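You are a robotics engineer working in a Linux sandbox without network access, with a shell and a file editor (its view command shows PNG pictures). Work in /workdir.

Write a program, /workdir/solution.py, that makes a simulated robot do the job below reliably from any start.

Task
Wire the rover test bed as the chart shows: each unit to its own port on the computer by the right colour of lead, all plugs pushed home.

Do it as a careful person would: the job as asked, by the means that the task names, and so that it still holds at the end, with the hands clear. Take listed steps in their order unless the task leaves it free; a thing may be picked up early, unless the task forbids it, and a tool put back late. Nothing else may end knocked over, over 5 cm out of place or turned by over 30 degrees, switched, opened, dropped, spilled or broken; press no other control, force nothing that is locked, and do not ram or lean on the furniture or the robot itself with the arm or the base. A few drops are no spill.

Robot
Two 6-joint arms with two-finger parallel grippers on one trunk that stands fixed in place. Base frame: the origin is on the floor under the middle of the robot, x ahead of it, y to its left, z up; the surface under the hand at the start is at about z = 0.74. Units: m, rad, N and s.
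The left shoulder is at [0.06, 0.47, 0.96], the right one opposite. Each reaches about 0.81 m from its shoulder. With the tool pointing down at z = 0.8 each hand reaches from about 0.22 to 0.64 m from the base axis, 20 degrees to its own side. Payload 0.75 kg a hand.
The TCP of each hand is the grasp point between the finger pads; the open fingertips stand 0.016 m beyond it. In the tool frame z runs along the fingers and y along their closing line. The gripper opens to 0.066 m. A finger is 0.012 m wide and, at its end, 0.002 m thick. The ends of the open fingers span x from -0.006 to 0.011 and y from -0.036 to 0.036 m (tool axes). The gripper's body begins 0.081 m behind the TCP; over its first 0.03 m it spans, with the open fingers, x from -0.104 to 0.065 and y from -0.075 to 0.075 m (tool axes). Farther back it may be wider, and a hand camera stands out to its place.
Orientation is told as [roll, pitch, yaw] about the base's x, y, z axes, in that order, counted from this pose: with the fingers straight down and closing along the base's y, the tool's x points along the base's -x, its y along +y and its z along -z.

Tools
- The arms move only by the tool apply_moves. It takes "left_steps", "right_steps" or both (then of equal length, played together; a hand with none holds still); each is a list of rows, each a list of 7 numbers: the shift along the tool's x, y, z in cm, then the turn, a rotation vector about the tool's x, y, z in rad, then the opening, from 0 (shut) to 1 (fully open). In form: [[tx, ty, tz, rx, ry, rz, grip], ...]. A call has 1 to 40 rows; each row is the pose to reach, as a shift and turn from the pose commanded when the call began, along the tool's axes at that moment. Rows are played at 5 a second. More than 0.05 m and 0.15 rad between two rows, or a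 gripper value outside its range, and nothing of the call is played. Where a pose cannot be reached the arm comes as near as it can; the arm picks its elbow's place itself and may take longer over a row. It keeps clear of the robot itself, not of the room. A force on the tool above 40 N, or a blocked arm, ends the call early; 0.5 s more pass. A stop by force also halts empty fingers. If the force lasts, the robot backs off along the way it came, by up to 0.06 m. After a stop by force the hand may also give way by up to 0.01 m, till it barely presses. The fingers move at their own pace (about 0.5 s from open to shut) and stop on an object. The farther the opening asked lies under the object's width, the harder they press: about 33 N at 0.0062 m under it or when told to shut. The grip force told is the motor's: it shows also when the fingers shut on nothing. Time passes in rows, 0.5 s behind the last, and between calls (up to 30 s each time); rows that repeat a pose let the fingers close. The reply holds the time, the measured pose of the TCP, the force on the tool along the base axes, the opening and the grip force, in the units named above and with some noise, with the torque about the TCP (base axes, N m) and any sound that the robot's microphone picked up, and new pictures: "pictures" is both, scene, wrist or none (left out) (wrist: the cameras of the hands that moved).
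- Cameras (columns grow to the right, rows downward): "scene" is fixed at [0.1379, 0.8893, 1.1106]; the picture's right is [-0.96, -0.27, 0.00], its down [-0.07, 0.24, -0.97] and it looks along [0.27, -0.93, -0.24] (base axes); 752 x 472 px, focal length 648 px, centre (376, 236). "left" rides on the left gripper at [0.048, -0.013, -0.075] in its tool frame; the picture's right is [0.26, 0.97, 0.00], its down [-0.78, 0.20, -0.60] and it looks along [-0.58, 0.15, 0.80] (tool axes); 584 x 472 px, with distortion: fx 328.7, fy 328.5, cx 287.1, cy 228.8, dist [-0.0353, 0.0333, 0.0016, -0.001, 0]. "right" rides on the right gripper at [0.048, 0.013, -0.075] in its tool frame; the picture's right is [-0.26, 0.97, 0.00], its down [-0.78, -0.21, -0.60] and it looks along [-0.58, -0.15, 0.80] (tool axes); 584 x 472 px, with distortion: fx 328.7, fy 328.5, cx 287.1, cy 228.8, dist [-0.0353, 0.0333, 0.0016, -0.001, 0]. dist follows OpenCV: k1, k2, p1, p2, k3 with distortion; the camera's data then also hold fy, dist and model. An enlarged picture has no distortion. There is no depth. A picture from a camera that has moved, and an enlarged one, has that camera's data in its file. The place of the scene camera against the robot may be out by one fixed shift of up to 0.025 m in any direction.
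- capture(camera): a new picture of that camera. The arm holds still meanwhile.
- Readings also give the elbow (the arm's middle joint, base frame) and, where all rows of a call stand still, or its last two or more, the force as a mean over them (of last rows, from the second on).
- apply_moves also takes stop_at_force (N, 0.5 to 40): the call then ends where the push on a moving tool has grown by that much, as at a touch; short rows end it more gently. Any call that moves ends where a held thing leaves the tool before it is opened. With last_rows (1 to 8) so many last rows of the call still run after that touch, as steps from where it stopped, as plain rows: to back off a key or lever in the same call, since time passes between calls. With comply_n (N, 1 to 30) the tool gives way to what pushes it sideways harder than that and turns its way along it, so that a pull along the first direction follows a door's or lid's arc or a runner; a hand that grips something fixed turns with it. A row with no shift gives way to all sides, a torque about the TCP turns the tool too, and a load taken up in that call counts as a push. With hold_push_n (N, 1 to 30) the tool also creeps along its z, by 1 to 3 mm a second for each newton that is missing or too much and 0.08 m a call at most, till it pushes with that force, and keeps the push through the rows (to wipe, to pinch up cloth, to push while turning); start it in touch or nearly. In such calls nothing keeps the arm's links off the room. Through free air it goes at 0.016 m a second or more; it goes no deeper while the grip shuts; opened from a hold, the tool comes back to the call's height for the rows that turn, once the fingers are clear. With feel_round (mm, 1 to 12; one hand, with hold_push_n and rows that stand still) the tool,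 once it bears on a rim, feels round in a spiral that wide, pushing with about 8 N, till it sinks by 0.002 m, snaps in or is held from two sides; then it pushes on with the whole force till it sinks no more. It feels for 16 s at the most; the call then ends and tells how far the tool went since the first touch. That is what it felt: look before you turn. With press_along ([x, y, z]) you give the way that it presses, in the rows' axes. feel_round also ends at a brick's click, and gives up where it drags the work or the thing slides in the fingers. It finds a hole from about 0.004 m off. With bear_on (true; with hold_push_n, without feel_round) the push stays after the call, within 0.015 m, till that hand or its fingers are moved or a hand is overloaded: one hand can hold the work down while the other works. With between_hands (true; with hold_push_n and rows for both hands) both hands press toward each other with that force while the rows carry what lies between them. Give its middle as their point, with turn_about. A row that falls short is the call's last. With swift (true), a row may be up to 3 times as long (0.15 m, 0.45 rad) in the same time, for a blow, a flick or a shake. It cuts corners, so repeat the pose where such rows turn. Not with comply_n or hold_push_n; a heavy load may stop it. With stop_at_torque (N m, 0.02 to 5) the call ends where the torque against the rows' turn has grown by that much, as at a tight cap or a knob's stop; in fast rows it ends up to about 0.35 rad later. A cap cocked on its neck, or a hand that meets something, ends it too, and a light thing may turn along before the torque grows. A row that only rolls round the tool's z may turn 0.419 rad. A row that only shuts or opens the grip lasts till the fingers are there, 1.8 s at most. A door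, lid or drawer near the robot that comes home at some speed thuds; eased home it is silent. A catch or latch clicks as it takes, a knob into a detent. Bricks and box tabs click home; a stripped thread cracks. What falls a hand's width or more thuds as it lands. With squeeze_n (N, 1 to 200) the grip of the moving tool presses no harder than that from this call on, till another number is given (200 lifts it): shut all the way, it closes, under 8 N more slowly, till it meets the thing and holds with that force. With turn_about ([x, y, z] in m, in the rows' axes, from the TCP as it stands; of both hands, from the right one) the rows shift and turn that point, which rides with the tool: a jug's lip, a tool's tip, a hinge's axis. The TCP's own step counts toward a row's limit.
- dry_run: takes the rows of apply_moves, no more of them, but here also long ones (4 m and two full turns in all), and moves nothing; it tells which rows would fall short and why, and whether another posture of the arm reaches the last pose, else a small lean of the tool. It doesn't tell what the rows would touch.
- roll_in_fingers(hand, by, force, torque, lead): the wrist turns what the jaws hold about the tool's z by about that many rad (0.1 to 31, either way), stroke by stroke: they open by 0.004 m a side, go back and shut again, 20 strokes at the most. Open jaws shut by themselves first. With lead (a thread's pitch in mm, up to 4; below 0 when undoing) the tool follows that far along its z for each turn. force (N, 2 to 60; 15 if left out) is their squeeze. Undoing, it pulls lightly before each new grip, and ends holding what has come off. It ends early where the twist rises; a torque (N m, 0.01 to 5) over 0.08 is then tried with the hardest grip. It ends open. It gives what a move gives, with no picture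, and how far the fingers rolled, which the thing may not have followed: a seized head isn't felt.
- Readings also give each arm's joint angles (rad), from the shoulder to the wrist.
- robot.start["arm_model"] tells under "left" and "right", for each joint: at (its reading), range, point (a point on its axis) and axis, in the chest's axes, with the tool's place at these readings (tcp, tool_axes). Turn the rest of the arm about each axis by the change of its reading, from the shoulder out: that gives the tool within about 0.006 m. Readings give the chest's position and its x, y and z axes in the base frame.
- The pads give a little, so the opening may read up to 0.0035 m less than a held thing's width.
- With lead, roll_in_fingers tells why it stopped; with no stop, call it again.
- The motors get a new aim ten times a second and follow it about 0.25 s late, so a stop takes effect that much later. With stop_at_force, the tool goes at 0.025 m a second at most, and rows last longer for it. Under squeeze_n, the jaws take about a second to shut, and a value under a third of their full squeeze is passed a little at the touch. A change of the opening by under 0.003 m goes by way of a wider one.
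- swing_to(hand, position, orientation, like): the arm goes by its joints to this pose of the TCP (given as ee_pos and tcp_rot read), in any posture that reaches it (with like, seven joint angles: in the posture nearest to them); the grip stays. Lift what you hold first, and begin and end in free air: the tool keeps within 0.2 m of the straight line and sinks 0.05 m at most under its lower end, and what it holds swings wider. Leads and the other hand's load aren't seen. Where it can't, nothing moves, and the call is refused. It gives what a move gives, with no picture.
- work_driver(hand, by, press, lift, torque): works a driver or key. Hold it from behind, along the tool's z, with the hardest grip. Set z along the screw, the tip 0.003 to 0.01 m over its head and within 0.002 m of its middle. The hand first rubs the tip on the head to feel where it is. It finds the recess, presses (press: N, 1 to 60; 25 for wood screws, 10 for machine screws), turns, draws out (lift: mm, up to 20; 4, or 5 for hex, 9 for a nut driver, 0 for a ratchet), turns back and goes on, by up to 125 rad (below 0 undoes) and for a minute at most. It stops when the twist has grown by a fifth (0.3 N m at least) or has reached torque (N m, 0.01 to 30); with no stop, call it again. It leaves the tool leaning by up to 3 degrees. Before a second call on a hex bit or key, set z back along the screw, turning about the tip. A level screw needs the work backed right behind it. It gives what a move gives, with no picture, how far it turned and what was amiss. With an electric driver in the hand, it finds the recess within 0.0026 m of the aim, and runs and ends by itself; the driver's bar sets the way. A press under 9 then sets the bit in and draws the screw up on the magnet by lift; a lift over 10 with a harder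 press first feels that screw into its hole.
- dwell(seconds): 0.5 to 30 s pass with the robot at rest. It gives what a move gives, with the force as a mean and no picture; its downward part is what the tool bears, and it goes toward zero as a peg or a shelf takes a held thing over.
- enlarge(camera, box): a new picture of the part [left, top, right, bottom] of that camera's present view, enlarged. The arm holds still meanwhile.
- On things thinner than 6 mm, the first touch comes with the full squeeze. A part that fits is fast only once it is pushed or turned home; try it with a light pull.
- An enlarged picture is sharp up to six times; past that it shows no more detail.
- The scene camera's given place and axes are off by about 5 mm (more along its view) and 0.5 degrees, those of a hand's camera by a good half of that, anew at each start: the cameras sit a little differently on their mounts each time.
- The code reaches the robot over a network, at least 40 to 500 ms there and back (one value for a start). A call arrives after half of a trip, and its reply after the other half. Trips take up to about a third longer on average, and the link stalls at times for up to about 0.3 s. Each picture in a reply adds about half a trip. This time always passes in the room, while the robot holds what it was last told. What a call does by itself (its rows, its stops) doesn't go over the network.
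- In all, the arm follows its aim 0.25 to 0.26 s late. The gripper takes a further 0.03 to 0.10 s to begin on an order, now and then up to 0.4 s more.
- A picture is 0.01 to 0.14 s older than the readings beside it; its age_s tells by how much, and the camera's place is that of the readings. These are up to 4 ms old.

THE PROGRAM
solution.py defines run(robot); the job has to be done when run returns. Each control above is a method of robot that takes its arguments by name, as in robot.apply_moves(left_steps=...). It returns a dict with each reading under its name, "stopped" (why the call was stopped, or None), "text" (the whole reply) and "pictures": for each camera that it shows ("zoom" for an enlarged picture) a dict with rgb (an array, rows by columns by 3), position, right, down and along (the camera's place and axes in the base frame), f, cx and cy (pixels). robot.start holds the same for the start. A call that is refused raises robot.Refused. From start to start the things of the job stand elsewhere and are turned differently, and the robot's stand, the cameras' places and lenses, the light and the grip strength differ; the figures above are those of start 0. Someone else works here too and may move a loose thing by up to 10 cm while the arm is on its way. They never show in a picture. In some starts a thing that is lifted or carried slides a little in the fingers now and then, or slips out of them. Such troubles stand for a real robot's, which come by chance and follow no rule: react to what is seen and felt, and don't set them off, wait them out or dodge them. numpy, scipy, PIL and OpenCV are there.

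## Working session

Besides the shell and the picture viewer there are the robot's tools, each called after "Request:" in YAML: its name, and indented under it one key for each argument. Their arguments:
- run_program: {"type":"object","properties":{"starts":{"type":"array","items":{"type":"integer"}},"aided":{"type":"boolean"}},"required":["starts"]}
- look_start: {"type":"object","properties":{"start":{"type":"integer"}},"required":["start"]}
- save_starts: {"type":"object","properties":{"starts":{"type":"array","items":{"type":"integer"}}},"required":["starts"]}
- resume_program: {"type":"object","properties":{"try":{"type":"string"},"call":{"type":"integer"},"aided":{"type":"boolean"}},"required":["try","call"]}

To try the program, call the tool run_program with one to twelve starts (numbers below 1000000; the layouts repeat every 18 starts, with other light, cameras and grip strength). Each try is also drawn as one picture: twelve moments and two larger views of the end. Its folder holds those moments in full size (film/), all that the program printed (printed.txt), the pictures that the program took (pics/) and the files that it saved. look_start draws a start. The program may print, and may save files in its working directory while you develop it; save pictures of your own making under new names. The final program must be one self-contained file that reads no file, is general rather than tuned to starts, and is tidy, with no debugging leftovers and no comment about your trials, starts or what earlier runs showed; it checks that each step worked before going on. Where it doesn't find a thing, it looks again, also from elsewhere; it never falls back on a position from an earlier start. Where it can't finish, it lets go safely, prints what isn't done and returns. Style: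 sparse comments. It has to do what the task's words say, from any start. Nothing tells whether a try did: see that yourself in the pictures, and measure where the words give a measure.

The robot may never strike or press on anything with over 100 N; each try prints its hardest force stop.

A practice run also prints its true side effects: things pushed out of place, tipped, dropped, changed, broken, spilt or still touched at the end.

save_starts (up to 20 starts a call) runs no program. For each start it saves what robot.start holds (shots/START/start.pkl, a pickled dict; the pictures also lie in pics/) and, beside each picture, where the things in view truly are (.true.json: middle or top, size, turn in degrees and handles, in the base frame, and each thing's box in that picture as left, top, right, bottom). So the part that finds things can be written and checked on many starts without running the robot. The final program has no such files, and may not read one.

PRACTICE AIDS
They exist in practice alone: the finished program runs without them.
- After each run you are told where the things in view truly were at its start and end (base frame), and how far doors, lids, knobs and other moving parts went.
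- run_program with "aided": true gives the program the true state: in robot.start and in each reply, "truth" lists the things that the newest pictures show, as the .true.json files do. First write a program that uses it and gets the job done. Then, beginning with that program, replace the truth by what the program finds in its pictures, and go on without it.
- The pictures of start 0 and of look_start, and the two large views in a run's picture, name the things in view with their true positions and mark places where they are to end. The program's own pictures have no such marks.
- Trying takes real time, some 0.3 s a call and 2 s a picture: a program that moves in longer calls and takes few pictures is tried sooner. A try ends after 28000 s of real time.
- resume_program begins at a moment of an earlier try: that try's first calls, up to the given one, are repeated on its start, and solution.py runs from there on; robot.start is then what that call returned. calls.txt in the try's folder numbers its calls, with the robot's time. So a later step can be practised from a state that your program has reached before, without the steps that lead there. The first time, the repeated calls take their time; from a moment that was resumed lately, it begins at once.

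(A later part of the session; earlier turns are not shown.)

```bash
cd /workdir; ls; ls dev; wc -l dev/c_*.py; cat dev/c_job.py
```

```text
dev
pics
runs
shots
solution.py
start0
view
L.py
an1.py
an10.py
an11.py
an12.py
an13.py
an14.py
an15.py
an16.py
an17.py
an18.py
an19.py
an2.py
an20.py
an21.py
an22.py
an3.py
an4.py
an5.py
an6.py
an7.py
an8.py
an9.py
b.sh
ba0.pkl
ba1.pkl
base.py
beds.pkl
c_arm.py
c_bed.py
c_dbg.py
c_geo.py
c_hand.py
c_job.py
c_lead.py
c_loc.py
c_plug.py
c_view.py
ed.py
ins.py
kin.py
lay.pkl
lg.sh
lib0.py
lst.py
m.py
mkset.py
mont.py
old018.py
old020.py
old030.py
old031.py
old036.py
old_job1.py
old_job2.py
ov.py
p.py
plugs.pkl
pu.py
ri.py
set.pkl
strip.py
t1.py
t10.py
t11.py
t12.py
t13.py
t14.py
t2.py
t3.py
t4.py
t5.py
t6.py
t7.py
t8.py
t9.py
tr.sh
x1.py
x2.py
x3.py
x4.py
x5.py
x6.py
   299 dev/c_arm.py
    82 dev/c_bed.py
    32 dev/c_dbg.py
    72 dev/c_geo.py
    46 dev/c_hand.py
   861 dev/c_job.py
   107 dev/c_lead.py
    68 dev/c_loc.py
   185 dev/c_plug.py
   197 dev/c_view.py
  1949 total
Move = namedtuple("Move", "cost arm lean twist plug socket spot way", defaults=[np.inf] + [None] * 7)
LEANS = np.arange(24, 46, 3) * DEG
RELAY_LEANS = np.arange(-18, 46, 6) * DEG
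TWISTS = np.array([0, 20, -20, 30, -30]) * DEG
FLAT_GRIP = 14.5  # a narrower grip holds a plug that is on its side
SPREAD = 290.0  # how far apart the ends of a lead may be laid
DETOUR = 8.0  # the cost of having to lay a plug down once more
HOOK_COST = 10.0
UNDER_COST = 6.0  # of wiring a lead while another lies on it
HOME_FORCE = 13  # N; a plug snaps in a little before it is home
MAX_STEPS, MAX_FAILURES, MAX_PUSHES = 60, 10, 4


class Wiring:
    def __init__(self, robot):
        self.arms = [Arm(robot, "left"), Arm(robot, "right")]
        self.loose = {colour: [] for colour in CHART}
        self.cables = {colour: np.zeros((0, 3)) for colour in CHART}
        self.plugged, self.lying_on, self.in_work, self.least_score, self.tipping = [], [], None, PLUG_SCORE, -1
        self.failures, self.failures_in_place, self.pushes = (dict.fromkeys(SOCKETS, 0) for _ in range(3))
        self.relays, self.draws = ({socket: [] for socket in SOCKETS} for _ in range(2))

    # Looking

    def stand(self, arm, place=(240, 310, 1090), yaw=-50, lean=-10):
        """Takes an empty hand to a pose of the base frame, given as for the left side."""
        target = inverse(arm.bed) @ hand_pose(np.multiply(place, (1, arm.sign, 1)), yaw * arm.sign * DEG, lean * DEG)
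        if np.abs(target - arm.tool).max() > 15 or arm.opening < FULL_OPENING:
            arm.opening = FULL_OPENING
            arm.travel(target, pace=40)

    def stand_back(self):
        for arm in self.arms:
            self.stand(arm)

    def prepare(self):
        """Measures each hand's camera and finds the bed with it."""
        for arm in sorted(self.arms, key=lambda arm: -arm.sign * arm.tool[1, 3]):
            self.stand(arm, (310, 360, 1020), 0, 0)
        for arm in [arm for arm in self.arms if not arm.obstacles]:
            for spot in (((380, 480, 870), 20, 0), ((300, 420, 930), 0, -25), ((300, 200, 930), -20, -25),
                         ((340, 520, 870), 40, -15)):
                self.stand(arm, *spot)
                if calibrate_camera(arm):
                    break
            for x, y, z in ((370, 100, 900), (360, 30, 920), (370, 200, 900), (320, 100, 980), (320, 250, 980)):
                self.stand(arm, (x, max(0, y + arm.sign * self.arms[0].bed[1, 3]), z), -10, 10)
                if first_sight(arm):
                    break
            else:
                raise Trouble("the test bed was not found")
            self.note_obstacles(arm)
            for y, yaw, lean in ((100, -10, 40), (240, 10, 15)):
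                target = hand_pose((-70, y * arm.sign, 75), yaw * arm.sign * DEG, lean * DEG)
                if arm.strain(target) < np.inf:
                    arm.travel(target)
                    self.look(arm)
            self.stand(arm)

    def note_obstacles(self, *arms):
        plugs = [tuple(apply(seat(socket), [(-55, -9, -9), (0, 9, 7)])) for socket in self.plugged]
        for arm in arms:
            arm.obstacles = [PLATE] + CASES + FITTINGS + SURROUNDINGS + plugs

    def seated(self):
        return [(socket.colour, seat(socket)) for socket in self.plugged]

    def free_sockets(self, colour):
        return [socket for socket in CHART[colour] if socket not in self.plugged]

    def wired(self):
        return [colour for colour in CHART if not self.free_sockets(colour)]

    def look(self, arm):
        view = arm.look()
        sight_bed(arm, view, self.seated())
        return view

    def hide_seated(self, view, camera):
        for colour, plug in self.seated():
            hide_plug(view, view.free, inverse(camera) @ plug, colour, 3)

    def note_plugs(self, sights):
        """Brings the loose plugs and their cables up to date with some pictures and their cameras."""
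        def shown(points):
            rows = [view.shows(apply(inverse(camera), points)) for view, camera in sights]
            return np.array(rows, bool).reshape(len(sights), len(points))

        for view, camera in sights:
            self.hide_seated(view, camera)
        for colour in CHART:
            found = [(score - np.linalg.norm((camera - plug)[:3, 3]) / 1500, plug) for view, camera in sights
                     for score, plug in find_plugs(view, camera, colour, self.least_score)]
            earlier = [plug for plug in self.loose[colour] if colour_share(plug, colour, sights) > 0.85
                       or not shown(apply(plug, corners((-45, -14, 0), (5, 14, 7)))).all(1).any()]
            plugs = []
            for plug in [plug for _, plug in sorted(found, key=lambda item: -item[0])] + earlier:
                if all(apart(plug, other) > 22 for other in plugs):
                    plugs.append(plug)
            self.loose[colour] = plugs[:len(self.free_sockets(colour))]
            cable = [self.cables[colour][~shown(self.cables[colour]).any(0)]]
            self.cables[colour] = np.vstack(cable + [cable_points(view, camera, colour) for view, camera in sights])
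            if len(plugs) != len(self.loose[colour]): trace("EXTRA", colour, *[f"{s:.2f}{brief(p)}" for s, p in found], *map(brief, earlier)) #D

    def missing(self, colour):
        return len(self.free_sockets(colour)) - len(self.loose[colour])

    def look_closer(self, plug):
        around = apply(plug, corners((-50, -20, 0), (15, 20, 7)))
        arms = [arm for arm in self.arms if arm.shows(around, arm.tool)]
        self.note_plugs([(arm.look(apply(plug, MIDDLE), 4), arm.camera) for arm in arms])

    def survey(self):
        self.stand_back()
        sights = [(self.look(arm), arm.camera) for arm in self.arms]
        for socket in [socket for socket in self.plugged if colour_share(seat(socket), socket.colour, sights) < 0.6]:
            self.check(socket)
            self.stand_back()
        before = dict(self.loose)
        self.note_plugs(sights)
        doubtful = [plug for colour in CHART for plug in self.loose[colour]
                    if self.crowding(plug, colour) > 2 or plug[0, 0] < 0]
        for plug in doubtful + [plug for colour in CHART if self.missing(colour) for plug in before[colour]]:
            self.look_closer(plug)
        trace("survey", max(arm.reply["time"] for arm in self.arms), *[f"{c[0]}({p[0,3]:.0f},{p[1,3]:.0f},{heading(p)/DEG:.0f})" for c in CHART for p in self.loose[c]], [c for c in CHART if self.missing(c)])

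    def note_layers(self):
        """Finds out which lead lies on which."""
        layers = dict.fromkeys(itertools.permutations(CHART, 2), 0)
        for arm, spot in zip(self.arms, (((300, 90, 1060), -20, -18), ((380, 60, 1060), -20, -18))):
            self.stand(arm, *spot)
            view = self.look(arm)
            cables = {colour: cable_points(view, arm.camera, colour) for colour in CHART}
            trace("  layers", view=view)
            for a, b in itertools.combinations(CHART, 2):
                for place in meeting_places(cables[a], cables[b]):
                    view = arm.look(place, 5)
                    lead = pieces_beside(view, b, a) - pieces_beside(view, a, b)
                    trace("  meet", a, b, place, lead, view=view)
                    layers[a, b] += lead
                    layers[b, a] -= lead
            self.stand(arm)
        self.lying_on = [pair for pair, votes in layers.items() if votes > 0]
        trace("LAYERS", self.lying_on)

    def search(self):
        """Looks from other places till no plug is missing; tells whether one was."""
        needed = any(self.missing(colour) for colour in CHART)
        spots = (((330, 380, 1020), 10, 0), ((330, 110, 1000), -25, 0), ((260, 150, 1020), -20, -22),
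                 ((280, 430, 1020), 15, -22), ((420, 470, 1000), 25, 0), ((380, 230, 920), 0, 0))
        for spot, arm in itertools.product(spots, self.arms):
            if any(self.missing(colour) for colour in CHART):
                trace("search", arm.side, spot)
                self.stand(arm, *spot)
                self.note_plugs([(self.look(arm), arm.camera)])
                self.stand(arm)
        return needed

    def sight_held(self, arm, colour):
        """Measures how the plug sits in the fingers and where the bed is."""
        if arm.width < 10:
            raise Trouble("the plug has slipped out")
        view = arm.look(apply(arm.tool @ arm.held, (0, 0, 2)), 1.7)
        ahead = unit(arm.held[:3, 0] * (1, 0, 1))
        expected = inverse(arm.mount) @ pose(arm.held[:3, 3] * (1, 0, 1), np.c_[ahead, EY, np.cross(ahead, EY)])
        fit = fit_held(view, expected, colour)
        if fit is None: trace("  NOHELD", view=view, data=dict(colour=colour, expected=expected)) #D
        if fit is None:
            raise Trouble("the plug does not sit well in the fingers")
        trace("  held", fit.count, fit.share, apply(inverse(arm.mount @ fit.pose), PINCH), rotvec(inverse(expected) @ fit.pose) / DEG, fit.rating, view=view, fits=[fit], data=dict(colour=colour, expected=expected))
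        arm.held = arm.mount @ fit.pose
        sight_bed(arm, view, self.seated() + [(colour, arm.tool @ arm.held)])

    # Planning

    def grip_cost(self, arm, plug, lean, twist=0.0):
        held, opening = squared(plug, twist), opening_for(twist)
        tool = gripping(held, lean)
        cost = arm.strain(tool, opening)
        if cost == np.inf or np.inf in (arm.strain(backed_off(tool)), arm.strain(gripping(lifted(held), lean))):
            return np.inf
        points = apply(tool, hand_points(opening))
        for other in itertools.chain(*self.loose.values()):
            if 10 < apart(plug, other) < 130:
                cost += max(0, 4 - box_distance(apply(inverse(other), points), (-36, -8.5, -7), (8, 8.5, 7)).min())
        return 0.6 * cost

    def best_grip(self, arm, plug, lean):
        """The cost of taking a plug, and the twist of the fingers that goes with it."""
        best = np.inf, 0.0
        for twist in TWISTS:
            if 14 * twist ** 2 < best[0]:
                best = min(best, (14 * twist ** 2 + self.grip_cost(arm, plug, lean, twist), twist))
        return best

    def socket_grips(self, socket):
        """The cost, arm and lean of each way to reach a socket, the best first."""
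        grips = []
        for arm, lean in itertools.product(self.arms, LEANS):
            cost = max(arm.strain(gripping(seat(socket, x), lean)) for x in (-45, 0))
            if cost < np.inf and arm.joints_for(gripping(seat(socket, 10), lean), np.zeros(6)) is not None:
                grips.append((cost + ((lean - 32 * DEG) / 0.3) ** 2, arm, lean))
        return sorted(grips, key=lambda grip: grip[0])

    def direct_move(self, plug, socket, grips):
        best = Move()
        for cost, arm, lean in grips:
            if cost < best.cost - 0.1:
                extra, twist = self.best_grip(arm, plug, lean)
                best = Move(cost + extra, arm, lean, twist, plug, socket) if cost + extra < best.cost else best
        return best

    def other_end(self, plug, colour):
        ends = [seat(socket) for socket in CHART[colour] if socket in self.plugged]
        ends += [other for other in self.loose[colour] if apart(plug, other) > 20]
        return ends[0] if ends else None

    def anchors(self, colour):
        return [apply(seat(socket), REAR) for socket in CHART[colour] if socket in self.plugged]

    def crowding(self, plug, colour):
        """A cost for other leads that lie close to a plug."""
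        cables = np.vstack([self.cables[other] for other in CHART if other != colour])
        gap = box_distance(apply(inverse(plug), cables), (-30, -8, -20), (0, 8, 20)).min(initial=99)
        return np.clip(25 - gap, 0, 25) / 10

    def relay_spots(self, plug, socket, spread):
        """Places to lay a plug down, each with a cost, the best first."""
        colour, spots = socket.colour, []
        other, loops = self.other_end(plug, colour), self.wired() + [self.in_work.colour]
        for middle in np.array(list(itertools.product((-75, -100, -130, -165, -200), range(-330, 331, 30), [7]))):
            spot = lying(middle, 0 if other is None else resting_yaw(middle, other, socket))
            cost = (apart(spot, plug) + apart(spot, seat(socket))) / 200 + heading(spot) ** 2
            cost += self.crowding(spot, colour) + cover_cost(spot, colour, loops)
            cost += sum(4 * (apart(spot, tried) < 45) for tried in self.relays[socket])
            if other is not None:
                cost += max(0, apart(spot, other) - spread) / 15 + max(0, 80 - apart(spot, other)) / 10
            spots.append((cost, spot))
        return sorted(spots, key=lambda item: item[0])[:60]

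    def relay_move(self, plug, socket, grips, spread=SPREAD):
        """Lays the plug down where it can be taken better, within about spread of the lead's other end."""
        picks = [(cost + abs(lean - 0.3), arm, lean, twist) for arm, lean in itertools.product(self.arms, RELAY_LEANS)
                 for cost, twist in [self.best_grip(arm, plug, lean)] if cost < np.inf]
        picks.sort(key=lambda pick: pick[0])
        best, detour = Move(), DETOUR if len(self.loose[socket.colour]) == 2 else 2 * DETOUR
        for cost, spot in self.relay_spots(plug, socket, spread):
            onward = None
            for pick, arm, lean, twist in picks:
                if cost + pick + (onward or 0) > best.cost - 0.3:
                    break
                laying, turn = self.best_grip(arm, spot, lean)
                if laying < np.inf and onward is None:
                    onward = max(self.direct_move(squared(spot, yaw), socket, grips).cost for yaw in (-0.2, 0.2))
                    onward = min(onward, detour + abs(apply(arm.bed, spot[:3, 3])[1]) / 20)
                total = cost + pick + laying / 2 + (onward or 0)
                if total < best.cost:
                    best = Move(total, arm, lean, twist, plug, socket, squared(spot, turn))
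        return best

    def other_spot(self, move):
        """A new place for a plug that is held on its side, where it can be tipped and its cable may twist it less."""
< truncated lines 365-666 >
...bles = self.cables_at_hand(arm, colour)
        arm.go(top, pace=15)
        if cables.any():
            cables &= self.cables_at_hand(arm, colour)
            trace("  RIDING", cables.sum(), arm.width)
        if cables.sum() > 100:
            arm.go(clear, pose(2 * EZ) @ start, touching=True)
            arm.held = None
            raise Trouble("another lead came up with the plug")

    def pick(self, move, view):
        arm = move.arm
        covered = self.part_leads(move, view)
        if not covered:
            arm.opening = max(44, opening_for(move.twist) + 4)
            arm.go(backed_off(gripping(squared(move.plug, move.twist), move.lean), 28), pace=12)
        self.grasp(move, 12 if covered else 14)
        if covered and self.caught_lead(arm, move.socket.colour):
            arm.held = None
            raise Trouble("another lead lies between the fingers")
        self.lift(arm, move.socket.colour, covered and self.failures[move.socket] < MAX_FAILURES / 2)
        if arm.width < 11.5:
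            raise Trouble("the plug has slipped out")

    def let_go(self, arm):
        arm.held = None
        arm.set_opening(max(arm.opening, PICK_OPENING))
        if arm.tool[2, 3] < 100:
            ways = backed_off(arm.tool), pose((-20, 0, 45)) @ arm.tool, pose(30 * EZ) @ arm.tool
            arm.go(next((T for T in ways if arm.strain(T) < np.inf), ways[-1]), pace=12, touching=True)

    def lay(self, arm, spot):
        """Lays the held plug down; one that is on its side is tipped over, to either side by turns."""
        if arm.tool[2, 3] > 40:
            arm.travel(pose((CARRY_Z - 7) * EZ) @ spot @ inverse(arm.held), pace=20)
        end = self.tipping_pose(arm, spot) if arm.width < FLAT_GRIP else None
        if end is None:
            end = pose((3 if arm.width < FLAT_GRIP else 1.5) * EZ) @ spot @ inverse(arm.held)
        else:
            self.tipping *= -1
            trace("  tipping", self.tipping, offset(inverse(spot) @ end @ arm.held) / U)
            arm.travel(pose(20 * EZ) @ end, pace=15)
        arm.go(pose(10 * EZ) @ end, pace=15)
        arm.go(end, pace=5, touching=True)
        self.let_go(arm)

    def tow(self, move):
        """Carries the plug past its socket where that draws the lead's other end to a better place."""
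        arm, colour = move.arm, move.socket.colour
        other, onward = self.loose[colour][0], mate(move.socket)
        grips = self.socket_grips(onward)

        def target(y):
            return pose((-46, y, CARRY_Z)) @ inverse(arm.held)

        def cost(y):
            left = towed(other, (-85, y, 0), TOW_LENGTH)
            hindrance = cover_cost(left, colour, self.wired()) + self.crowding(left, colour) / 2
            reach = min(5, self.direct_move(left, onward, grips).cost / 2)
            return hindrance + reach + abs(y - move.socket.y) / 100 + arm.strain(target(y)) / 10

        y = min(move.socket.y + np.sign(move.socket.y - other[1, 3]) * np.arange(0, 176, 25), key=cost)
        trace("  tow", y, brief(towed(other, (-85, y, 0), TOW_LENGTH)), cost(y))
        if y != move.socket.y:
            arm.travel(target(y), pace=20)

    def push(self, arm, socket, aside=(0, 0, 0), forces=(0.3, 1.5, 4, 7, 10, 13, 16, 19, 19)):
        """Pushes the plug on, harder step by step, till it snaps home or proves to stand on the rim."""
        length = TIPS[socket.colour][0]
        arm.heard, depth = "", max(-length - 1, (arm.tool @ arm.held)[0, 3])
        for force in forces:
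            target = pose(aside) @ seat(socket, depth + 2.5) @ inverse(arm.held)
            try:
                arm.press(target, apply(arm.held, length * EX), force)
            except Trouble as trouble:
                print(f"A push ended early: {trouble}.")
                break
            before, depth = depth, (arm.tool @ arm.held)[0, 3]
            trace("  push", force, offset(inverse(seat(socket)) @ arm.tool @ arm.held) / U, arm.force, arm.heard)
            LOG.append((arm.side, arm.q, arm.aim_q, arm.friction.copy(), arm.force, arm.reply[arm.side + "_wrist_torque"], arm.chain.forward(arm.q)[1])) #D
            on_rim = force > 5 and depth < min(before + 0.7, -(length + 2.5) / 2)
            if "snap" in arm.heard and force >= HOME_FORCE or on_rim or np.linalg.norm(arm.force) > 31:
                break
        arm.follow([arm.q], touching=True)
        return "snap" in arm.heard

    def plug_in(self, arm, socket):
        colour, length, rim = socket.colour, TIPS[socket.colour][0], 0.0

        def before(gap, aside=(0, 0, 0)):
            return pose(aside) @ seat(socket, rim - length - gap) @ inverse(arm.held)

        last = len(self.free_sockets(colour)) == 1
        arm.travel(before(38, (CARRY_Z - SOCKET_Z) * EZ), 20, (35 if last else 0, 25, 0, 60, 120))
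        for aside in np.array([(0, 0, 0), (0, 0, 0), (0, 0, 1.2), (0, 0, -1.2), (0, 1.2, 0), (0, -1.2, 0)]):
            arm.go(before(22))
            self.sight_held(arm, colour)
            pinch = apply(inverse(arm.held), PINCH)
            if not -27 < pinch[0] < -8 or arm.joints_for(seat(socket, 5) @ inverse(arm.held), arm.q) is None:
                raise Trouble(f"the {colour} plug has slid in the fingers")
            arm.go(before(6, aside), pace=5)
            self.sight_held(arm, colour)
            was = offset(inverse(seat(socket)) @ arm.tool @ arm.held @ pose(length * EX)) / U #D
            arm.settle(before(2.5, aside), apply(arm.held, length * EX), (1.5, 0.55, 0.55), 6)
            trace("  settled", was, apply(inverse(seat(socket)) @ arm.tool @ arm.held, length * EX), arm.q)
            if self.push(arm, socket, aside):
                break
            trace("  NOSNAP")
            rim = np.clip((arm.tool @ arm.held)[0, 3] + length - 1, -5, rim / 2)
            arm.go(pose(-5 * EX) @ arm.tool, before(5), pace=3, touching=True)
        else:
            raise Trouble(f"the {colour} plug did not go into {socket.label}")
        self.plugged.append(socket)
        self.let_go(arm)
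        self.note_obstacles(*self.arms)

    def viewer(self, socket, most_slant):
        """An arm whose camera shows the socket well, moved there if need be."""
        around = apply(seat(socket), corners((-40, -16, -12), (0, 16, 12)))

        def slant(arm, tool):
            return abs(unit((tool @ arm.mount - seat(socket))[:3, 3])[1]) if arm.shows(around, tool) else np.inf

        arm = min(self.arms, key=lambda arm: slant(arm, arm.tool))
        if slant(arm, arm.tool) > most_slant:
            if most_slant == 0.7: return None #D
            arm, other = sorted(self.arms, key=lambda arm: -arm.sign * (arm.bed @ seat(socket))[1, 3])
            self.stand(other)
            tools = [seat(socket) @ pose(turn=-arm.sign * yaw * DEG * EZ) @ hand_pose((-x, 0, 200), 0, 0)
                     for yaw in (15, 30, 0, 45) for x in (130, 90)]
            arm.travel(min(tools, key=lambda tool: arm.strain(tool) + slant(arm, tool)))
            self.look(arm)
        return arm

    def inspect(self, socket):
        """How far the plug stands out of its socket: None where it is not in it, infinite where that is not seen."""
        for slant in (0.65, 0):
            arm = self.viewer(socket, slant)
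            zoom = np.linalg.norm((arm.camera - seat(socket))[:3, 3]) / 100
            view = arm.look(apply(seat(socket), (-10, 0, 0)), zoom)
            bed = sight_bed(arm, view, self.seated())
            if bed is None:
                continue
            if colour_share(seat(socket), socket.colour, [(view, inverse(bed.pose))]) < 0.3:
                trace("  EMPTY", socket.colour, socket.y)
                return None
            image, free = view.cutout(socket.colour), view.only(socket.colour).free
            fit = max((fit_plug(view, image, free, bed.pose @ seat(socket, x), weights(3, 0.1, 0.02, 0.04, 0.05, 0.05))
                       for x in (0, -4, -8)), key=lambda fit: fit.count)
            trace("  inspect", socket.label, arm.side, fit.count, fit.share, offset(inverse(bed.pose @ seat(socket)) @ fit.pose) / U, socket.y, view=view, fits=[fit, bed], data=dict(colour=socket.colour, camera=inverse(bed.pose), plug=seat(socket)))
            if fit.share > 0.6 and fit.count > 20:
                return -(inverse(bed.pose) @ fit.pose)[0, 3]
        return np.inf

    def check(self, socket):
        """Tells whether the plug can be left as it is; one that stands out is pushed in again."""
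        gap = self.inspect(socket)
        if gap is not None and gap < 1.2 + 0.3 * self.pushes[socket]:
            return True
        print(f"The {socket.colour} plug is not home in {socket.label} on the {socket.unit}.")
        self.pushes[socket] = 0 if gap is None else self.pushes[socket] + 1
        if self.pushes[socket] > MAX_PUSHES:
            return True
        self.plugged.remove(socket)
        self.note_obstacles(*self.arms)
        if gap is not None:
            try:
                self.push_again(socket, min(gap, 6))
            finally:
                self.plugged.append(socket)
                self.note_obstacles(*self.arms)
        return False

    def check_all(self):
        return all(self.check(socket) for socket in sorted(self.plugged, key=lambda socket: abs(socket.y)))

    def push_again(self, socket, gap):
        self.stand_back()
        move = self.direct_move(seat(socket, -gap), socket, self.socket_grips(socket))
        arm = move.arm
        if arm is None:
            raise Trouble(f"{socket.label} on the {socket.unit} is out of reach")
        arm.opening = PICK_OPENING + 4
        for distance in (55, 22):
            arm.travel(backed_off(gripping(move.plug, move.lean), distance), pace=distance / 2)
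            self.look(arm)
        self.grasp(move._replace(twist=0.0), 12)
        arm.held = inverse(arm.tool) @ seat(socket, (arm.tool @ arm.held)[0, 3])
        harder = (16,) if gap > 4 or self.pushes[socket] > 1 else ()
        self.push(arm, socket, forces=(0, 4, 7, 10, HOME_FORCE) + harder)
        self.let_go(arm)

    def carry_out(self, move):
        colour = move.socket.colour
        if move.way:
            self.draws[move.socket].append(move.plug)
            self.failures_in_place[move.socket] = 0
            return move.way(move)
        move, view = self.approach(move)
        self.pick(move, view)
        self.failures_in_place[move.socket] = 0
        if move.arm.width < FLAT_GRIP and move.spot is None:
            print(f"The {colour} plug lay on its side.")
            move = move._replace(spot=self.other_spot(move))
        self.loose[colour] = [plug for plug in self.loose[colour] if plug is not move.plug]
        if move.spot is not None:
            self.relays[move.socket].append(move.spot)
            self.loose[colour].append(move.spot)
            return self.lay(move.arm, move.spot)
        if self.loose[colour]:
            self.tow(move)
        return self.plug_in(move.arm, move.socket)

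    def put_down(self, arm):
        plug = arm.tool @ arm.held
        spots = [lying((min(plug[0, 3] - 14, x), plug[1, 3] + y * arm.sign, 7), heading(plug))
                 for y in (0, 40, 80, -40, 120, -80) for x in (-95, -70, -120)]
        spots.sort(key=lambda spot: cover_cost(spot, self.in_work.colour, self.wired()))
        askew = inverse(gripping(pose(10 * EZ), 0.5))  # for a plug that cannot be brought level
        for held, spot in itertools.product((arm.held, askew), spots):
            if arm.strain(pose(3 * EZ) @ spot @ inverse(held)) < np.inf:
                arm.held = held
                return self.lay(arm, spot)
        raise Trouble("there is no place to put the plug down")

    def recover(self, arm):
        """Frees a hand that is down at the work, laying down what it holds if it can."""
        for attempt in range(4):
            try:
                arm.follow([arm.q], touching=True)
                if attempt < 2 and arm.held is not None and arm.width > 10:
                    return self.put_down(arm)
                return self.let_go(arm)
            except Exception as trouble:
                print(f"While letting go: {trouble}.")

    def step(self):
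        """Does the next thing that is needed; tells whether there may be more to do."""
        if not all(arm.obstacles for arm in self.arms):
            self.prepare()
            self.note_layers()
        self.survey()
        if 0 < len(self.plugged) < 8 and self.viewer(self.plugged[-1], 0.7): self.inspect(self.plugged[-1]) #D
        if len(self.plugged) == len(SOCKETS):
            return not self.check_all()
        move = self.choose()
        if (move is None or self.missing(move.socket.colour) or not self.plugged) and self.search():
            move = self.choose()
        for socket in [socket for socket in SOCKETS if socket not in self.plugged]:
            if move is None and self.least_score < PLUG_SCORE and len(self.draws[socket]) < 5:
                move = self.hook_move(socket, Move())
                move = move if move.arm else None
                trace("BLIND HOOK", socket.colour, move and (move.cost, brief(move.plug), brief(move.spot)))
        if move is None:
            self.least_score -= 0.1
            return self.least_score > 0.3 or not self.check_all()
        try:
            self.carry_out(move)
        except Exception:
            self.failures[move.socket] += 1
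            self.failures_in_place[move.socket] += 1
            raise
        return True

    def attempt(self, action):
        """Gives what the action gives; after a trouble it frees the hands and gives True."""
        try:
            return action()
        except Exception as trouble:
            print(f"A step did not work: {trouble}.")
            trace("TROUBLE", trouble)
            if not isinstance(trouble, Trouble): import traceback; trace(traceback.format_exc()) #D
        for arm in self.arms:
            if arm.tool[2, 3] < 200:
                self.recover(arm)
        return True

    def wire(self):
        for action, tries in ((self.step, MAX_STEPS), (self.stand_back, 4)):
            for _ in range(tries):
                if action == self.step and (sum(self.failures.values()) > 12 or _ > 30): break #D
                if not self.attempt(action):
                    break
        undone = [socket for socket in SOCKETS if socket not in self.plugged or self.pushes[socket] > MAX_PUSHES]
        for socket in undone:
            print(f"Not done: the {socket.colour} plug is not home in {socket.label} on the {socket.unit}.")
        if not undone:
            print("All eight plugs are home.")


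def run(robot):
    import time; t0 = time.time() #D
    job = Wiring(robot)
    try:
        job.wire()
    finally:
        pickle.dump(LOG, open("log.pkl", "wb")) #D
        print(len(job.plugged), "plugged", round(time.time() - t0), "s real", round(time.process_time()), "cpu") #D
```

```bash
cd /workdir; cp dev/old036.py solution.py; sed -n 245,560p dev/c_job.py
```

```text
        picks.sort(key=lambda pick: pick[0])
        best, detour = Move(), DETOUR if len(self.loose[socket.colour]) == 2 else 2 * DETOUR
        for cost, spot in self.relay_spots(plug, socket, spread):
            onward = None
            for pick, arm, lean, twist in picks:
                if cost + pick + (onward or 0) > best.cost - 0.3:
                    break
                laying, turn = self.best_grip(arm, spot, lean)
                if laying < np.inf and onward is None:
                    onward = max(self.direct_move(squared(spot, yaw), socket, grips).cost for yaw in (-0.2, 0.2))
                    onward = min(onward, detour + abs(apply(arm.bed, spot[:3, 3])[1]) / 20)
                total = cost + pick + laying / 2 + (onward or 0)
                if total < best.cost:
                    best = Move(total, arm, lean, twist, plug, socket, squared(spot, turn))
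        return best

    def other_spot(self, move):
        """A new place for a plug that is held on its side, where it can be tipped and its cable may twist it less."""
        self.relays[move.socket].append(move.plug)
        best = Move()
        for cost, spot in self.relay_spots(move.plug, move.socket, SPREAD):
            laying, turn = self.best_grip(move.arm, spot, move.lean)
            cost += laying / 4 + 4 * (self.tipping_pose(move.arm, squared(spot, turn)) is None)
            best = Move(cost, spot=squared(spot, turn)) if cost < best.cost else best
        if best.spot is None:
            raise Trouble("there is no other place for the plug")
        return best.spot

    def tipping_pose(self, arm, spot):
        """Where a hand tips a plug over that it holds on its side; None where it has no room for that."""
        ends = (pose(10 * EZ) @ turned(spot, self.tipping * roll * DEG * EX) @ inverse(arm.held)
                for roll in (55, 45, -55, -45, 35, -35))
        return next((T for T in ends if arm.strain(pose(-2 * EZ) @ T) < np.inf), None)

    def easing_move(self, plug, socket):
        """Brings the other end of a spread lead nearer, so that the cable turns this plug less; None if it cannot."""
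        other, onward = self.other_end(plug, socket.colour), mate(socket)
        if len(self.loose[socket.colour]) < 2 or apart(plug, other) < 200 or len(self.relays[onward]) > 1:
            return None
        move = self.relay_move(other, onward, self.socket_grips(onward), 160)
        return move if move.arm else None

    def cable_move(self, plug, socket, grips):
        """Draws the plug along the table by its cable, to where it can be taken."""
        colour, wired, options = socket.colour, self.wired(), []
        anchors = self.anchors(colour)
        for length, hold in zip(range(20, 999, 20), along_cable(self.cables[colour], plug)[1::2]):
            holding = cover_cost(hold, colour, wired) + 3 * self.crowding(hold, colour) + length / 100
            holding += sum(6 * (apart(hold, tried) < 30) for tried in self.draws[socket])
            for turn, pull in itertools.product(np.arange(-80, 81, 40) * DEG, (50, 90, 130, 170)):
                point = apply(turned(hold, turn * EZ), MIDDLE - pull * EX)
                left = towed(plug, point, 0.9 * length)
                cost = holding + pull / 100 + cover_cost(left, colour, wired) + self.crowding(left, colour)
                cost += cover_cost(lying(point, 0), colour, wired) + 20 * (apart(left, plug) < 30)
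                if all(np.linalg.norm(point - anchor) < 0.85 * (LEAD_LENGTH - length) for anchor in anchors):
                    options.append((cost, hold, lying(point, heading(hold) + turn / 3), left))
        best = Move()
        for cost, hold, end, left in sorted(options, key=lambda option: option[0])[:80]:
            move = self.stroke(Move(cost, plug=hold, socket=socket, spot=end, way=self.draw), best)
            if move is not best:
                move = move._replace(cost=move.cost + min(5, self.direct_move(left, socket, grips).cost / 2))
                best = min(best, move, key=lambda move: move.cost)
        return self.hook_move(socket, best) if best.cost > HOOK_COST else best

    def hook_move(self, socket, best):
        """Pulls at the bend of a lead, so that a plug comes out from wherever it lies, unless best is better."""
        colour, cable, options = socket.colour, self.cables[socket.colour], []
        leads = KDTree(np.vstack(list(self.cables.values())))
        starts = np.mgrid[-250:-60:15, -420:421:15, 4:5].reshape(3, -1).T
        for start, yaw in itertools.product(starts[depth_in_bend(starts, cable) > 12], np.arange(-60, 61, 20) * DEG):
            stroke = [lying(start, yaw) @ pose(-pull * EX) for pull in range(0, 201, 25)]
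            points = np.array([apply(T, MIDDLE) for T in stroke])
            costs = np.maximum.accumulate([6 * cover_cost(T, colour, self.wired()) + self.crowding(T, colour)
                                           for T in stroke])
            costs += np.abs(depth_in_bend(points, cable) + 120) / 15 + max(0, 28 - leads.query(start)[0]) / 2
            costs += HOOK_COST + yaw ** 2 + sum(3 * (apart(stroke[0], tried) < 30) for tried in self.draws[socket])
            for anchor in self.anchors(colour):
                taut = np.linalg.norm(points - anchor, axis=1) > 0.75 * LEAD_LENGTH
                costs += np.where(taut, np.inf, np.abs(points - anchor)[:, 1] / 50)
            options += [Move(cost, plug=stroke[0], socket=socket, spot=end, way=self.hook)
                        for cost, end in zip(costs[3:], stroke[3:])]
        for move in sorted(options, key=lambda move: move.cost)[:150]:
            best = self.stroke(move, best)
        return best

    def stroke(self, move, best):
        """Completes a move along the table with the best way to hold a hand, unless best is better."""
        for arm, lean, twist in itertools.product(self.arms, (0.2, 0, -0.2), (0, np.pi)):
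            cost = move.cost
            for T in (move.spot, move.plug):
                cost += self.grip_cost(arm, squared(T, twist), lean) if cost < best.cost - 0.3 else np.inf
            if cost < best.cost:
                best = move._replace(cost=cost, arm=arm, lean=lean, twist=twist)
        return best

    def taken_in_place(self, colour):
        """The loose plugs of a lead but for a far one, which its other end will draw along."""
        plugs = sorted(self.loose[colour], key=lambda plug: -plug[1, 3] * side_of(colour))
        return plugs[:1] + [plug for plug in plugs[1:] if plug[1, 3] * side_of(colour) > 0]

    def hindrance(self, first, later):
        """A cost for wiring one lead before another."""
        cost = sum(cover_cost(plug, later, [first]) + 3 * any(beneath(plug, socket) for socket in CHART[first])
                   for plug in self.taken_in_place(later))
        if is_wide(first):  # a wide arc sweeps its half of the table
            cost += sum(2.5 * (plug[1, 3] * side_of(first) > 0) for plug in self.loose[later])
        elif not is_wide(later):  # a towed lead sweeps along what lies in its bend
            tow = max((abs(plug[1, 3] - socket.y) for plug in self.loose[first] for socket in CHART[first]), default=0)
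            swept = depth_in_bend([apply(plug, MIDDLE) for plug in self.loose[later]], self.cables[first]) > 10
            cost += swept.sum() * np.clip((tow - TOW_LENGTH) / 20, 0, 3)
        return cost + UNDER_COST * ((later, first) in self.lying_on)

    def lead_costs(self):
        """For each lead, how much the leads will hinder each other at best if it is wired next."""
        colours = [colour for colour in CHART if self.free_sockets(colour)]
        cover = {pair: self.hindrance(*pair) for pair in itertools.permutations(colours, 2)}
        costs = dict.fromkeys(colours, np.inf)
        for order in itertools.permutations(colours):
            cost = sum(cover[pair] for pair in itertools.combinations(order, 2))
            costs[order[0]] = min(costs[order[0]], cost + 12 * len(self.free_sockets(order[0])))
        return costs

    def order_cost(self, plug, socket):
        """A cost for earlier failures and for what this move would do to the lead's other end."""
        other = self.other_end(plug, socket.colour)
        cost = 2 * self.failures[socket] - 3 * (socket == self.in_work) + 8 * trapped(plug, socket.colour, self.wired())
        if other is None or len(self.loose[socket.colour]) == 1:
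            return cost + 30 * (other is None)
        side = np.sign((plug - other)[:3, 3] @ np.cross(EZ, plug[:3, 0] + other[:3, 0] + 0.7 * EX))
        crossed = (side > 0) != (socket == CHART[socket.colour][0])
        passing = np.clip(80 - side * (socket.y - other[1, 3]), 0, 100) / 20
        left = towed(other, (-85, socket.y, 0), TOW_LENGTH)
        return cost + 16 * crossed + passing + apart(left, other) / 200 + 4 * beneath(left, socket)

    def in_the_way(self, plug, own, socket):
        """Whether a plug meant for its own socket has to be laid aside before another socket is wired."""
        if len(self.relays[own]) > 2 or not any(plug is other for other in self.taken_in_place(own.colour)):
            return False
        return beneath(plug, socket) or trapped(plug, own.colour, [socket.colour])

    def plan(self, plug, socket, aside=False):
        grips, move = self.socket_grips(socket), Move()
        stuck = trapped(plug, socket.colour, self.wired()) and len(self.draws[socket]) < 4
        if stuck or self.failures_in_place[socket] >= 2:
            move = self.cable_move(plug, socket, grips)
        if not move.arm and not aside:
            move = self.direct_move(plug, socket, grips)
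        if grips and not move.way and move.cost > grips[0][0] + 6 + 3 * len(self.relays[socket]):
            move = min(move, self.relay_move(plug, socket, grips), key=lambda move: move.cost)
            if move.cost > DETOUR and not aside:
                move = self.easing_move(plug, socket) or move
        if not move.arm:
            move = self.cable_move(plug, socket, grips)
        if move.arm: trace("plan", socket.colour, socket.y, move.arm.side, move.cost, "lean", round(move.lean / DEG), "twist", round(move.twist / DEG), brief(move.plug), None if move.spot is None else brief(move.spot), "CABLE " + move.way.__name__ if move.way else "", "ASIDE" if aside else "") #D
        else: trace("NOPLAN", socket.colour, socket.y) #D
        return move

    def choose(self):
        lead_costs = self.lead_costs()
        pairs = [(plug, socket) for colour in CHART for socket in self.free_sockets(colour)
                 for plug in self.loose[colour] if self.failures[socket] < MAX_FAILURES]
        pairs.sort(key=lambda pair: lead_costs[pair[1].colour] + self.order_cost(*pair))
        trace("order", {c: round(float(v), 1) for c, v in lead_costs.items()}, *[f"{s.colour[0]}{p[1,3]:.0f}>{s.y}:{self.order_cost(p, s):.1f}" for p, s in pairs[:4]])
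        for plug, socket in pairs:
            self.in_work = socket
            asides = (self.plan(*pair, aside=True) for pair in pairs
                      if pair[0] is not plug and self.in_the_way(*pair, socket))
            move = next((move for move in asides if move.arm), None) or self.plan(plug, socket)
            if move.arm:
                return move
        return None

    # Handling

    def approach(self, move):
        """Brings a hand over the plug; gives the move anew for where the plug lies now, and the picture."""
        colour = move.socket.colour
        for leeway in (0.3, 0.45, 0.6):
            arm = move.arm
            arm.travel(backed_off(gripping(squared(move.plug, move.twist), move.lean), 50 / np.cos(move.lean)))
            view = self.look(arm)
            self.hide_seated(view, arm.camera)
            found = [plug for _, plug in find_plugs(view, arm.camera, colour) if apart(plug, move.plug) < 60]
            plug = min(found, key=lambda plug: apart(plug, move.plug), default=None)
            if plug is None: trace("  NOTFOUND", view=view, data=dict(colour=colour, camera=arm.camera, plug=move.plug)) #D
            plug = refit_plug(view, arm.camera, move.plug, colour) if plug is None else plug
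            if plug is None:
                raise Trouble(f"the {colour} plug is not where it was seen")
            trace("  hover", offset(inverse(move.plug) @ plug) / U)
            self.loose[colour] = [plug if other is move.plug else other for other in self.loose[colour]]
            still = apart(plug, move.plug) < 20 and abs(wrap(heading(plug) - heading(move.plug))) < leeway
            if not still or self.grip_cost(arm, plug, move.lean, move.twist) == np.inf:
                move = self.plan(plug, move.socket, move.spot is not None)
            else:
                move = move._replace(plug=plug)
            if move.plug is not plug:
                break
            if move.arm is not arm:
                self.stand(arm)
            elif still:
                return move, view
        raise Trouble(f"the {colour} plug does not lie as it was seen")

    def part_leads(self, move, view):
        """Where another lead may hang over the plug, comes down with shut fingers and spreads them under it."""
        arm, plug = move.arm, squared(move.plug, move.twist)
        T = inverse(arm.camera) @ plug
        leads, outside = np.any(view.other_leads(move.socket.colour), 0), np.ones_like(view.grey)
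        way_down = np.vstack([corners((-30, -22, 7), (-8, 22, 7)), corners((-48, -24, 36), (-14, 24, 36))])
        cover(view, outside, apply(T, way_down), 1)
        if (leads * view.free * (outside == 0)).sum() < 40:
            return False
        gaps = cv2.distanceTransform((~leads).astype(np.uint8), cv2.DIST_L2, 5) * T[2, 3] / view.f

        def room(y):
            return min(4, sample(gaps, view.project(apply(T, np.linspace((-20, y, 8), (-28, y, 36), 12)))).min())

        sides = sorted((0, 6, -6, 12, -12), key=lambda y: abs(y) / 12 - room(y))
        y, z = sides[self.failures[move.socket] % 2], 12 + 4.8 * abs(np.sin(move.lean))
        trace("  parting", y, [round(float(room(y)), 1) for y in sides])
        arm.set_opening(0)
        stops = [gripping(plug, move.lean, place) for place in ((-24, y, 38), (-17, y, z), (-17, 0, z))]
        arm.go(*stops[:2], pace=5)
        for stop in stops[1:]:
            arm.settle(stop, PINCH, (3, 3, 1.5), 2)
        arm.set_opening(opening_for(move.twist) + 4)
        return True

    def caught_lead(self, arm, colour):
        """Whether another lead runs between the fingers: it then crosses their rim an odd number of times."""
        view, up = arm.look(), TIP_OUTER + 40 * REAR_SLOPE
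        ends = [on_finger(np.multiply(point, (1, 0.5, 1)), side, arm.width) for point, side in
                ((up, 1), (TIP_OUTER, 1), (TIP_OUTER, -1), (up, -1))]
        rim = np.vstack([np.linspace(a, b, 60) for a, b in zip(ends, ends[1:])])
        rim = view.project(apply(inverse(arm.mount), rim))
        crossings = [(np.diff(np.convolve(sample(lead.astype(np.float32), rim), np.ones(5)) > 2.5).sum() // 2)
                     for lead in view.other_leads(colour)]
        for x in rim: cv2.circle(view.rgb, tuple(x.astype(int).tolist()), 1, (255, 0, 255)) #D
        trace("  caught", np.array(crossings), view=view)
        return any(count % 2 for count in crossings)

    def shut_on(self, arm, target, above, opening=PICK_OPENING):
        arm.opening = opening
        arm.go(backed_off(target, above), target, pace=4)
        arm.settle(target, PINCH, (1.5, 1.5, 1), 3)
        miss = apply(arm.tool, PINCH) - apply(target, PINCH) #D
        arm.set_opening(0)
        trace("  grip", miss, arm.width, arm.force)

    def grasp(self, move, above):
        """Finds the plug from close by and shuts the fingers on it, coming from that far above."""
        arm, colour, opening = move.arm, move.socket.colour, opening_for(move.twist)
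        plug = refit_plug(arm.look(apply(move.plug, MIDDLE), 2), arm.camera, move.plug, colour)
        if plug is None:
            raise Trouble(f"the {colour} plug is not seen well")
        place = ((-15, -18, -13)[self.failures[move.socket] % 3], 0, 1 + (self.crowding(plug, colour) > 1.2) * 1.5)
        roll = wrap(2 * np.arctan2(plug[2, 1], plug[2, 2])) / 2
        for most in (0.8, 0.7, 0.6, 0.5, 0.35, 0):
            held = turned(squared(plug, move.twist), np.sign(roll) * np.clip(abs(roll) - 0.15, 0, most) * EX)
            raised = gripping(held, move.lean, np.add(place, 3 * EZ))
            if abs(roll) - most < 0.65 and arm.strain(raised, opening) < np.inf:
                break
        if abs(roll) > 0.15: trace("  roll", roll / DEG, most / DEG) #D
        self.shut_on(arm, gripping(held, move.lean, place), above, opening)
        if not 11.5 < arm.width < 18:
            raise Trouble(f"the fingers did not close on the {colour} plug alone")
        arm.held = inverse(arm.tool) @ held

    def draw(self, move):
        """Takes the cable where it lies on the table and pulls it along."""
        arm, colour = move.arm, move.socket.colour
        hold, end = (squared(T, move.twist) for T in (move.plug, move.spot))
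        arm.travel(backed_off(gripping(hold, move.lean)))
        x, y, _ = (apply(inverse(hold), cable_points(self.look(arm), arm.camera, colour)) - MIDDLE).T
        near = (np.abs(x) < 16) & (np.abs(y) < 20)
        if near.sum() < 8:
            raise Trouble(f"the {colour} cable is not where it was seen")
        slope, aside = np.polyfit(x[near], y[near], 1)
        trace("  cable", near.sum(), slope, aside)
        hold = turned(hold @ pose(aside * EY), np.clip(slope, -0.3, 0.3) * EZ)
        self.shut_on(arm, gripping(hold, move.lean, MIDDLE - 1.5 * EZ), 18, 24)
        if arm.width > 8:
            raise Trouble(f"the fingers closed on more than the {colour} cable")
        arm.go(*[gripping(T, move.lean, MIDDLE + 5 * EZ) for T in (hold, end)], pace=8, touching=True)
        trace("  drawn", arm.width, arm.force)
        self.let_go(arm)

    def hook(self, move):
        """Sets the shut fingers down in the bend of a lead and slides them along the table."""
        arm = move.arm
        start, end = (gripping(squared(T, move.twist), move.lean, MIDDLE - 3 * EZ) for T in (move.plug, move.spot))
        arm.travel(backed_off(start))
        self.look(arm)
        arm.set_opening(0)
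        self.shut_on(arm, start, 18, 0)
        arm.go(end, pace=8, touching=True)
        trace("  hooked", apply(arm.tool, PINCH), arm.force, view=arm.look())
        self.let_go(arm)

    def cables_at_hand(self, arm, colour):
        """The pixels about the fingertips that show another lead as thick as a cable would look there."""
        view, T = arm.look(), inverse(arm.mount) @ arm.held
        scale, outside = view.f / apply(T, MIDDLE)[2], np.ones_like(view.grey)
        cover(view, outside, apply(T, corners((-28, -18, -5), (8, 18, 9))), 1)
        hide_plug(view, view.free, T, colour, 0)
        leads = np.any(view.other_leads(colour), 0).astype(np.uint8)
        thin, thick = (cv2.morphologyEx(leads, cv2.MORPH_OPEN, disc(round(width * scale))) for width in (2.7, 7))
        cables = (thin > cv2.dilate(thick, disc(round(5 * scale)))) & (outside == 0) & (view.free > 0.5)
        view.rgb[cables & (np.indices(cables.shape).sum(0) % 4 == 0)] = 255, 0, 255 #D
        trace("  athand", cables.sum(), view=view, data=dict(colour=colour, T=T, width=arm.width, mount=arm.mount))
        return cables

    def lift(self, arm, colour, wary):
        """Lifts the gripped plug; if wary, it is set down again where another lead comes up with it."""
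        start, plug = arm.tool, arm.tool @ arm.held
        clear, top = (T @ inverse(arm.held) for T in (plug @ pose((-5, 0, 8)), lifted(squared(plug))))
```

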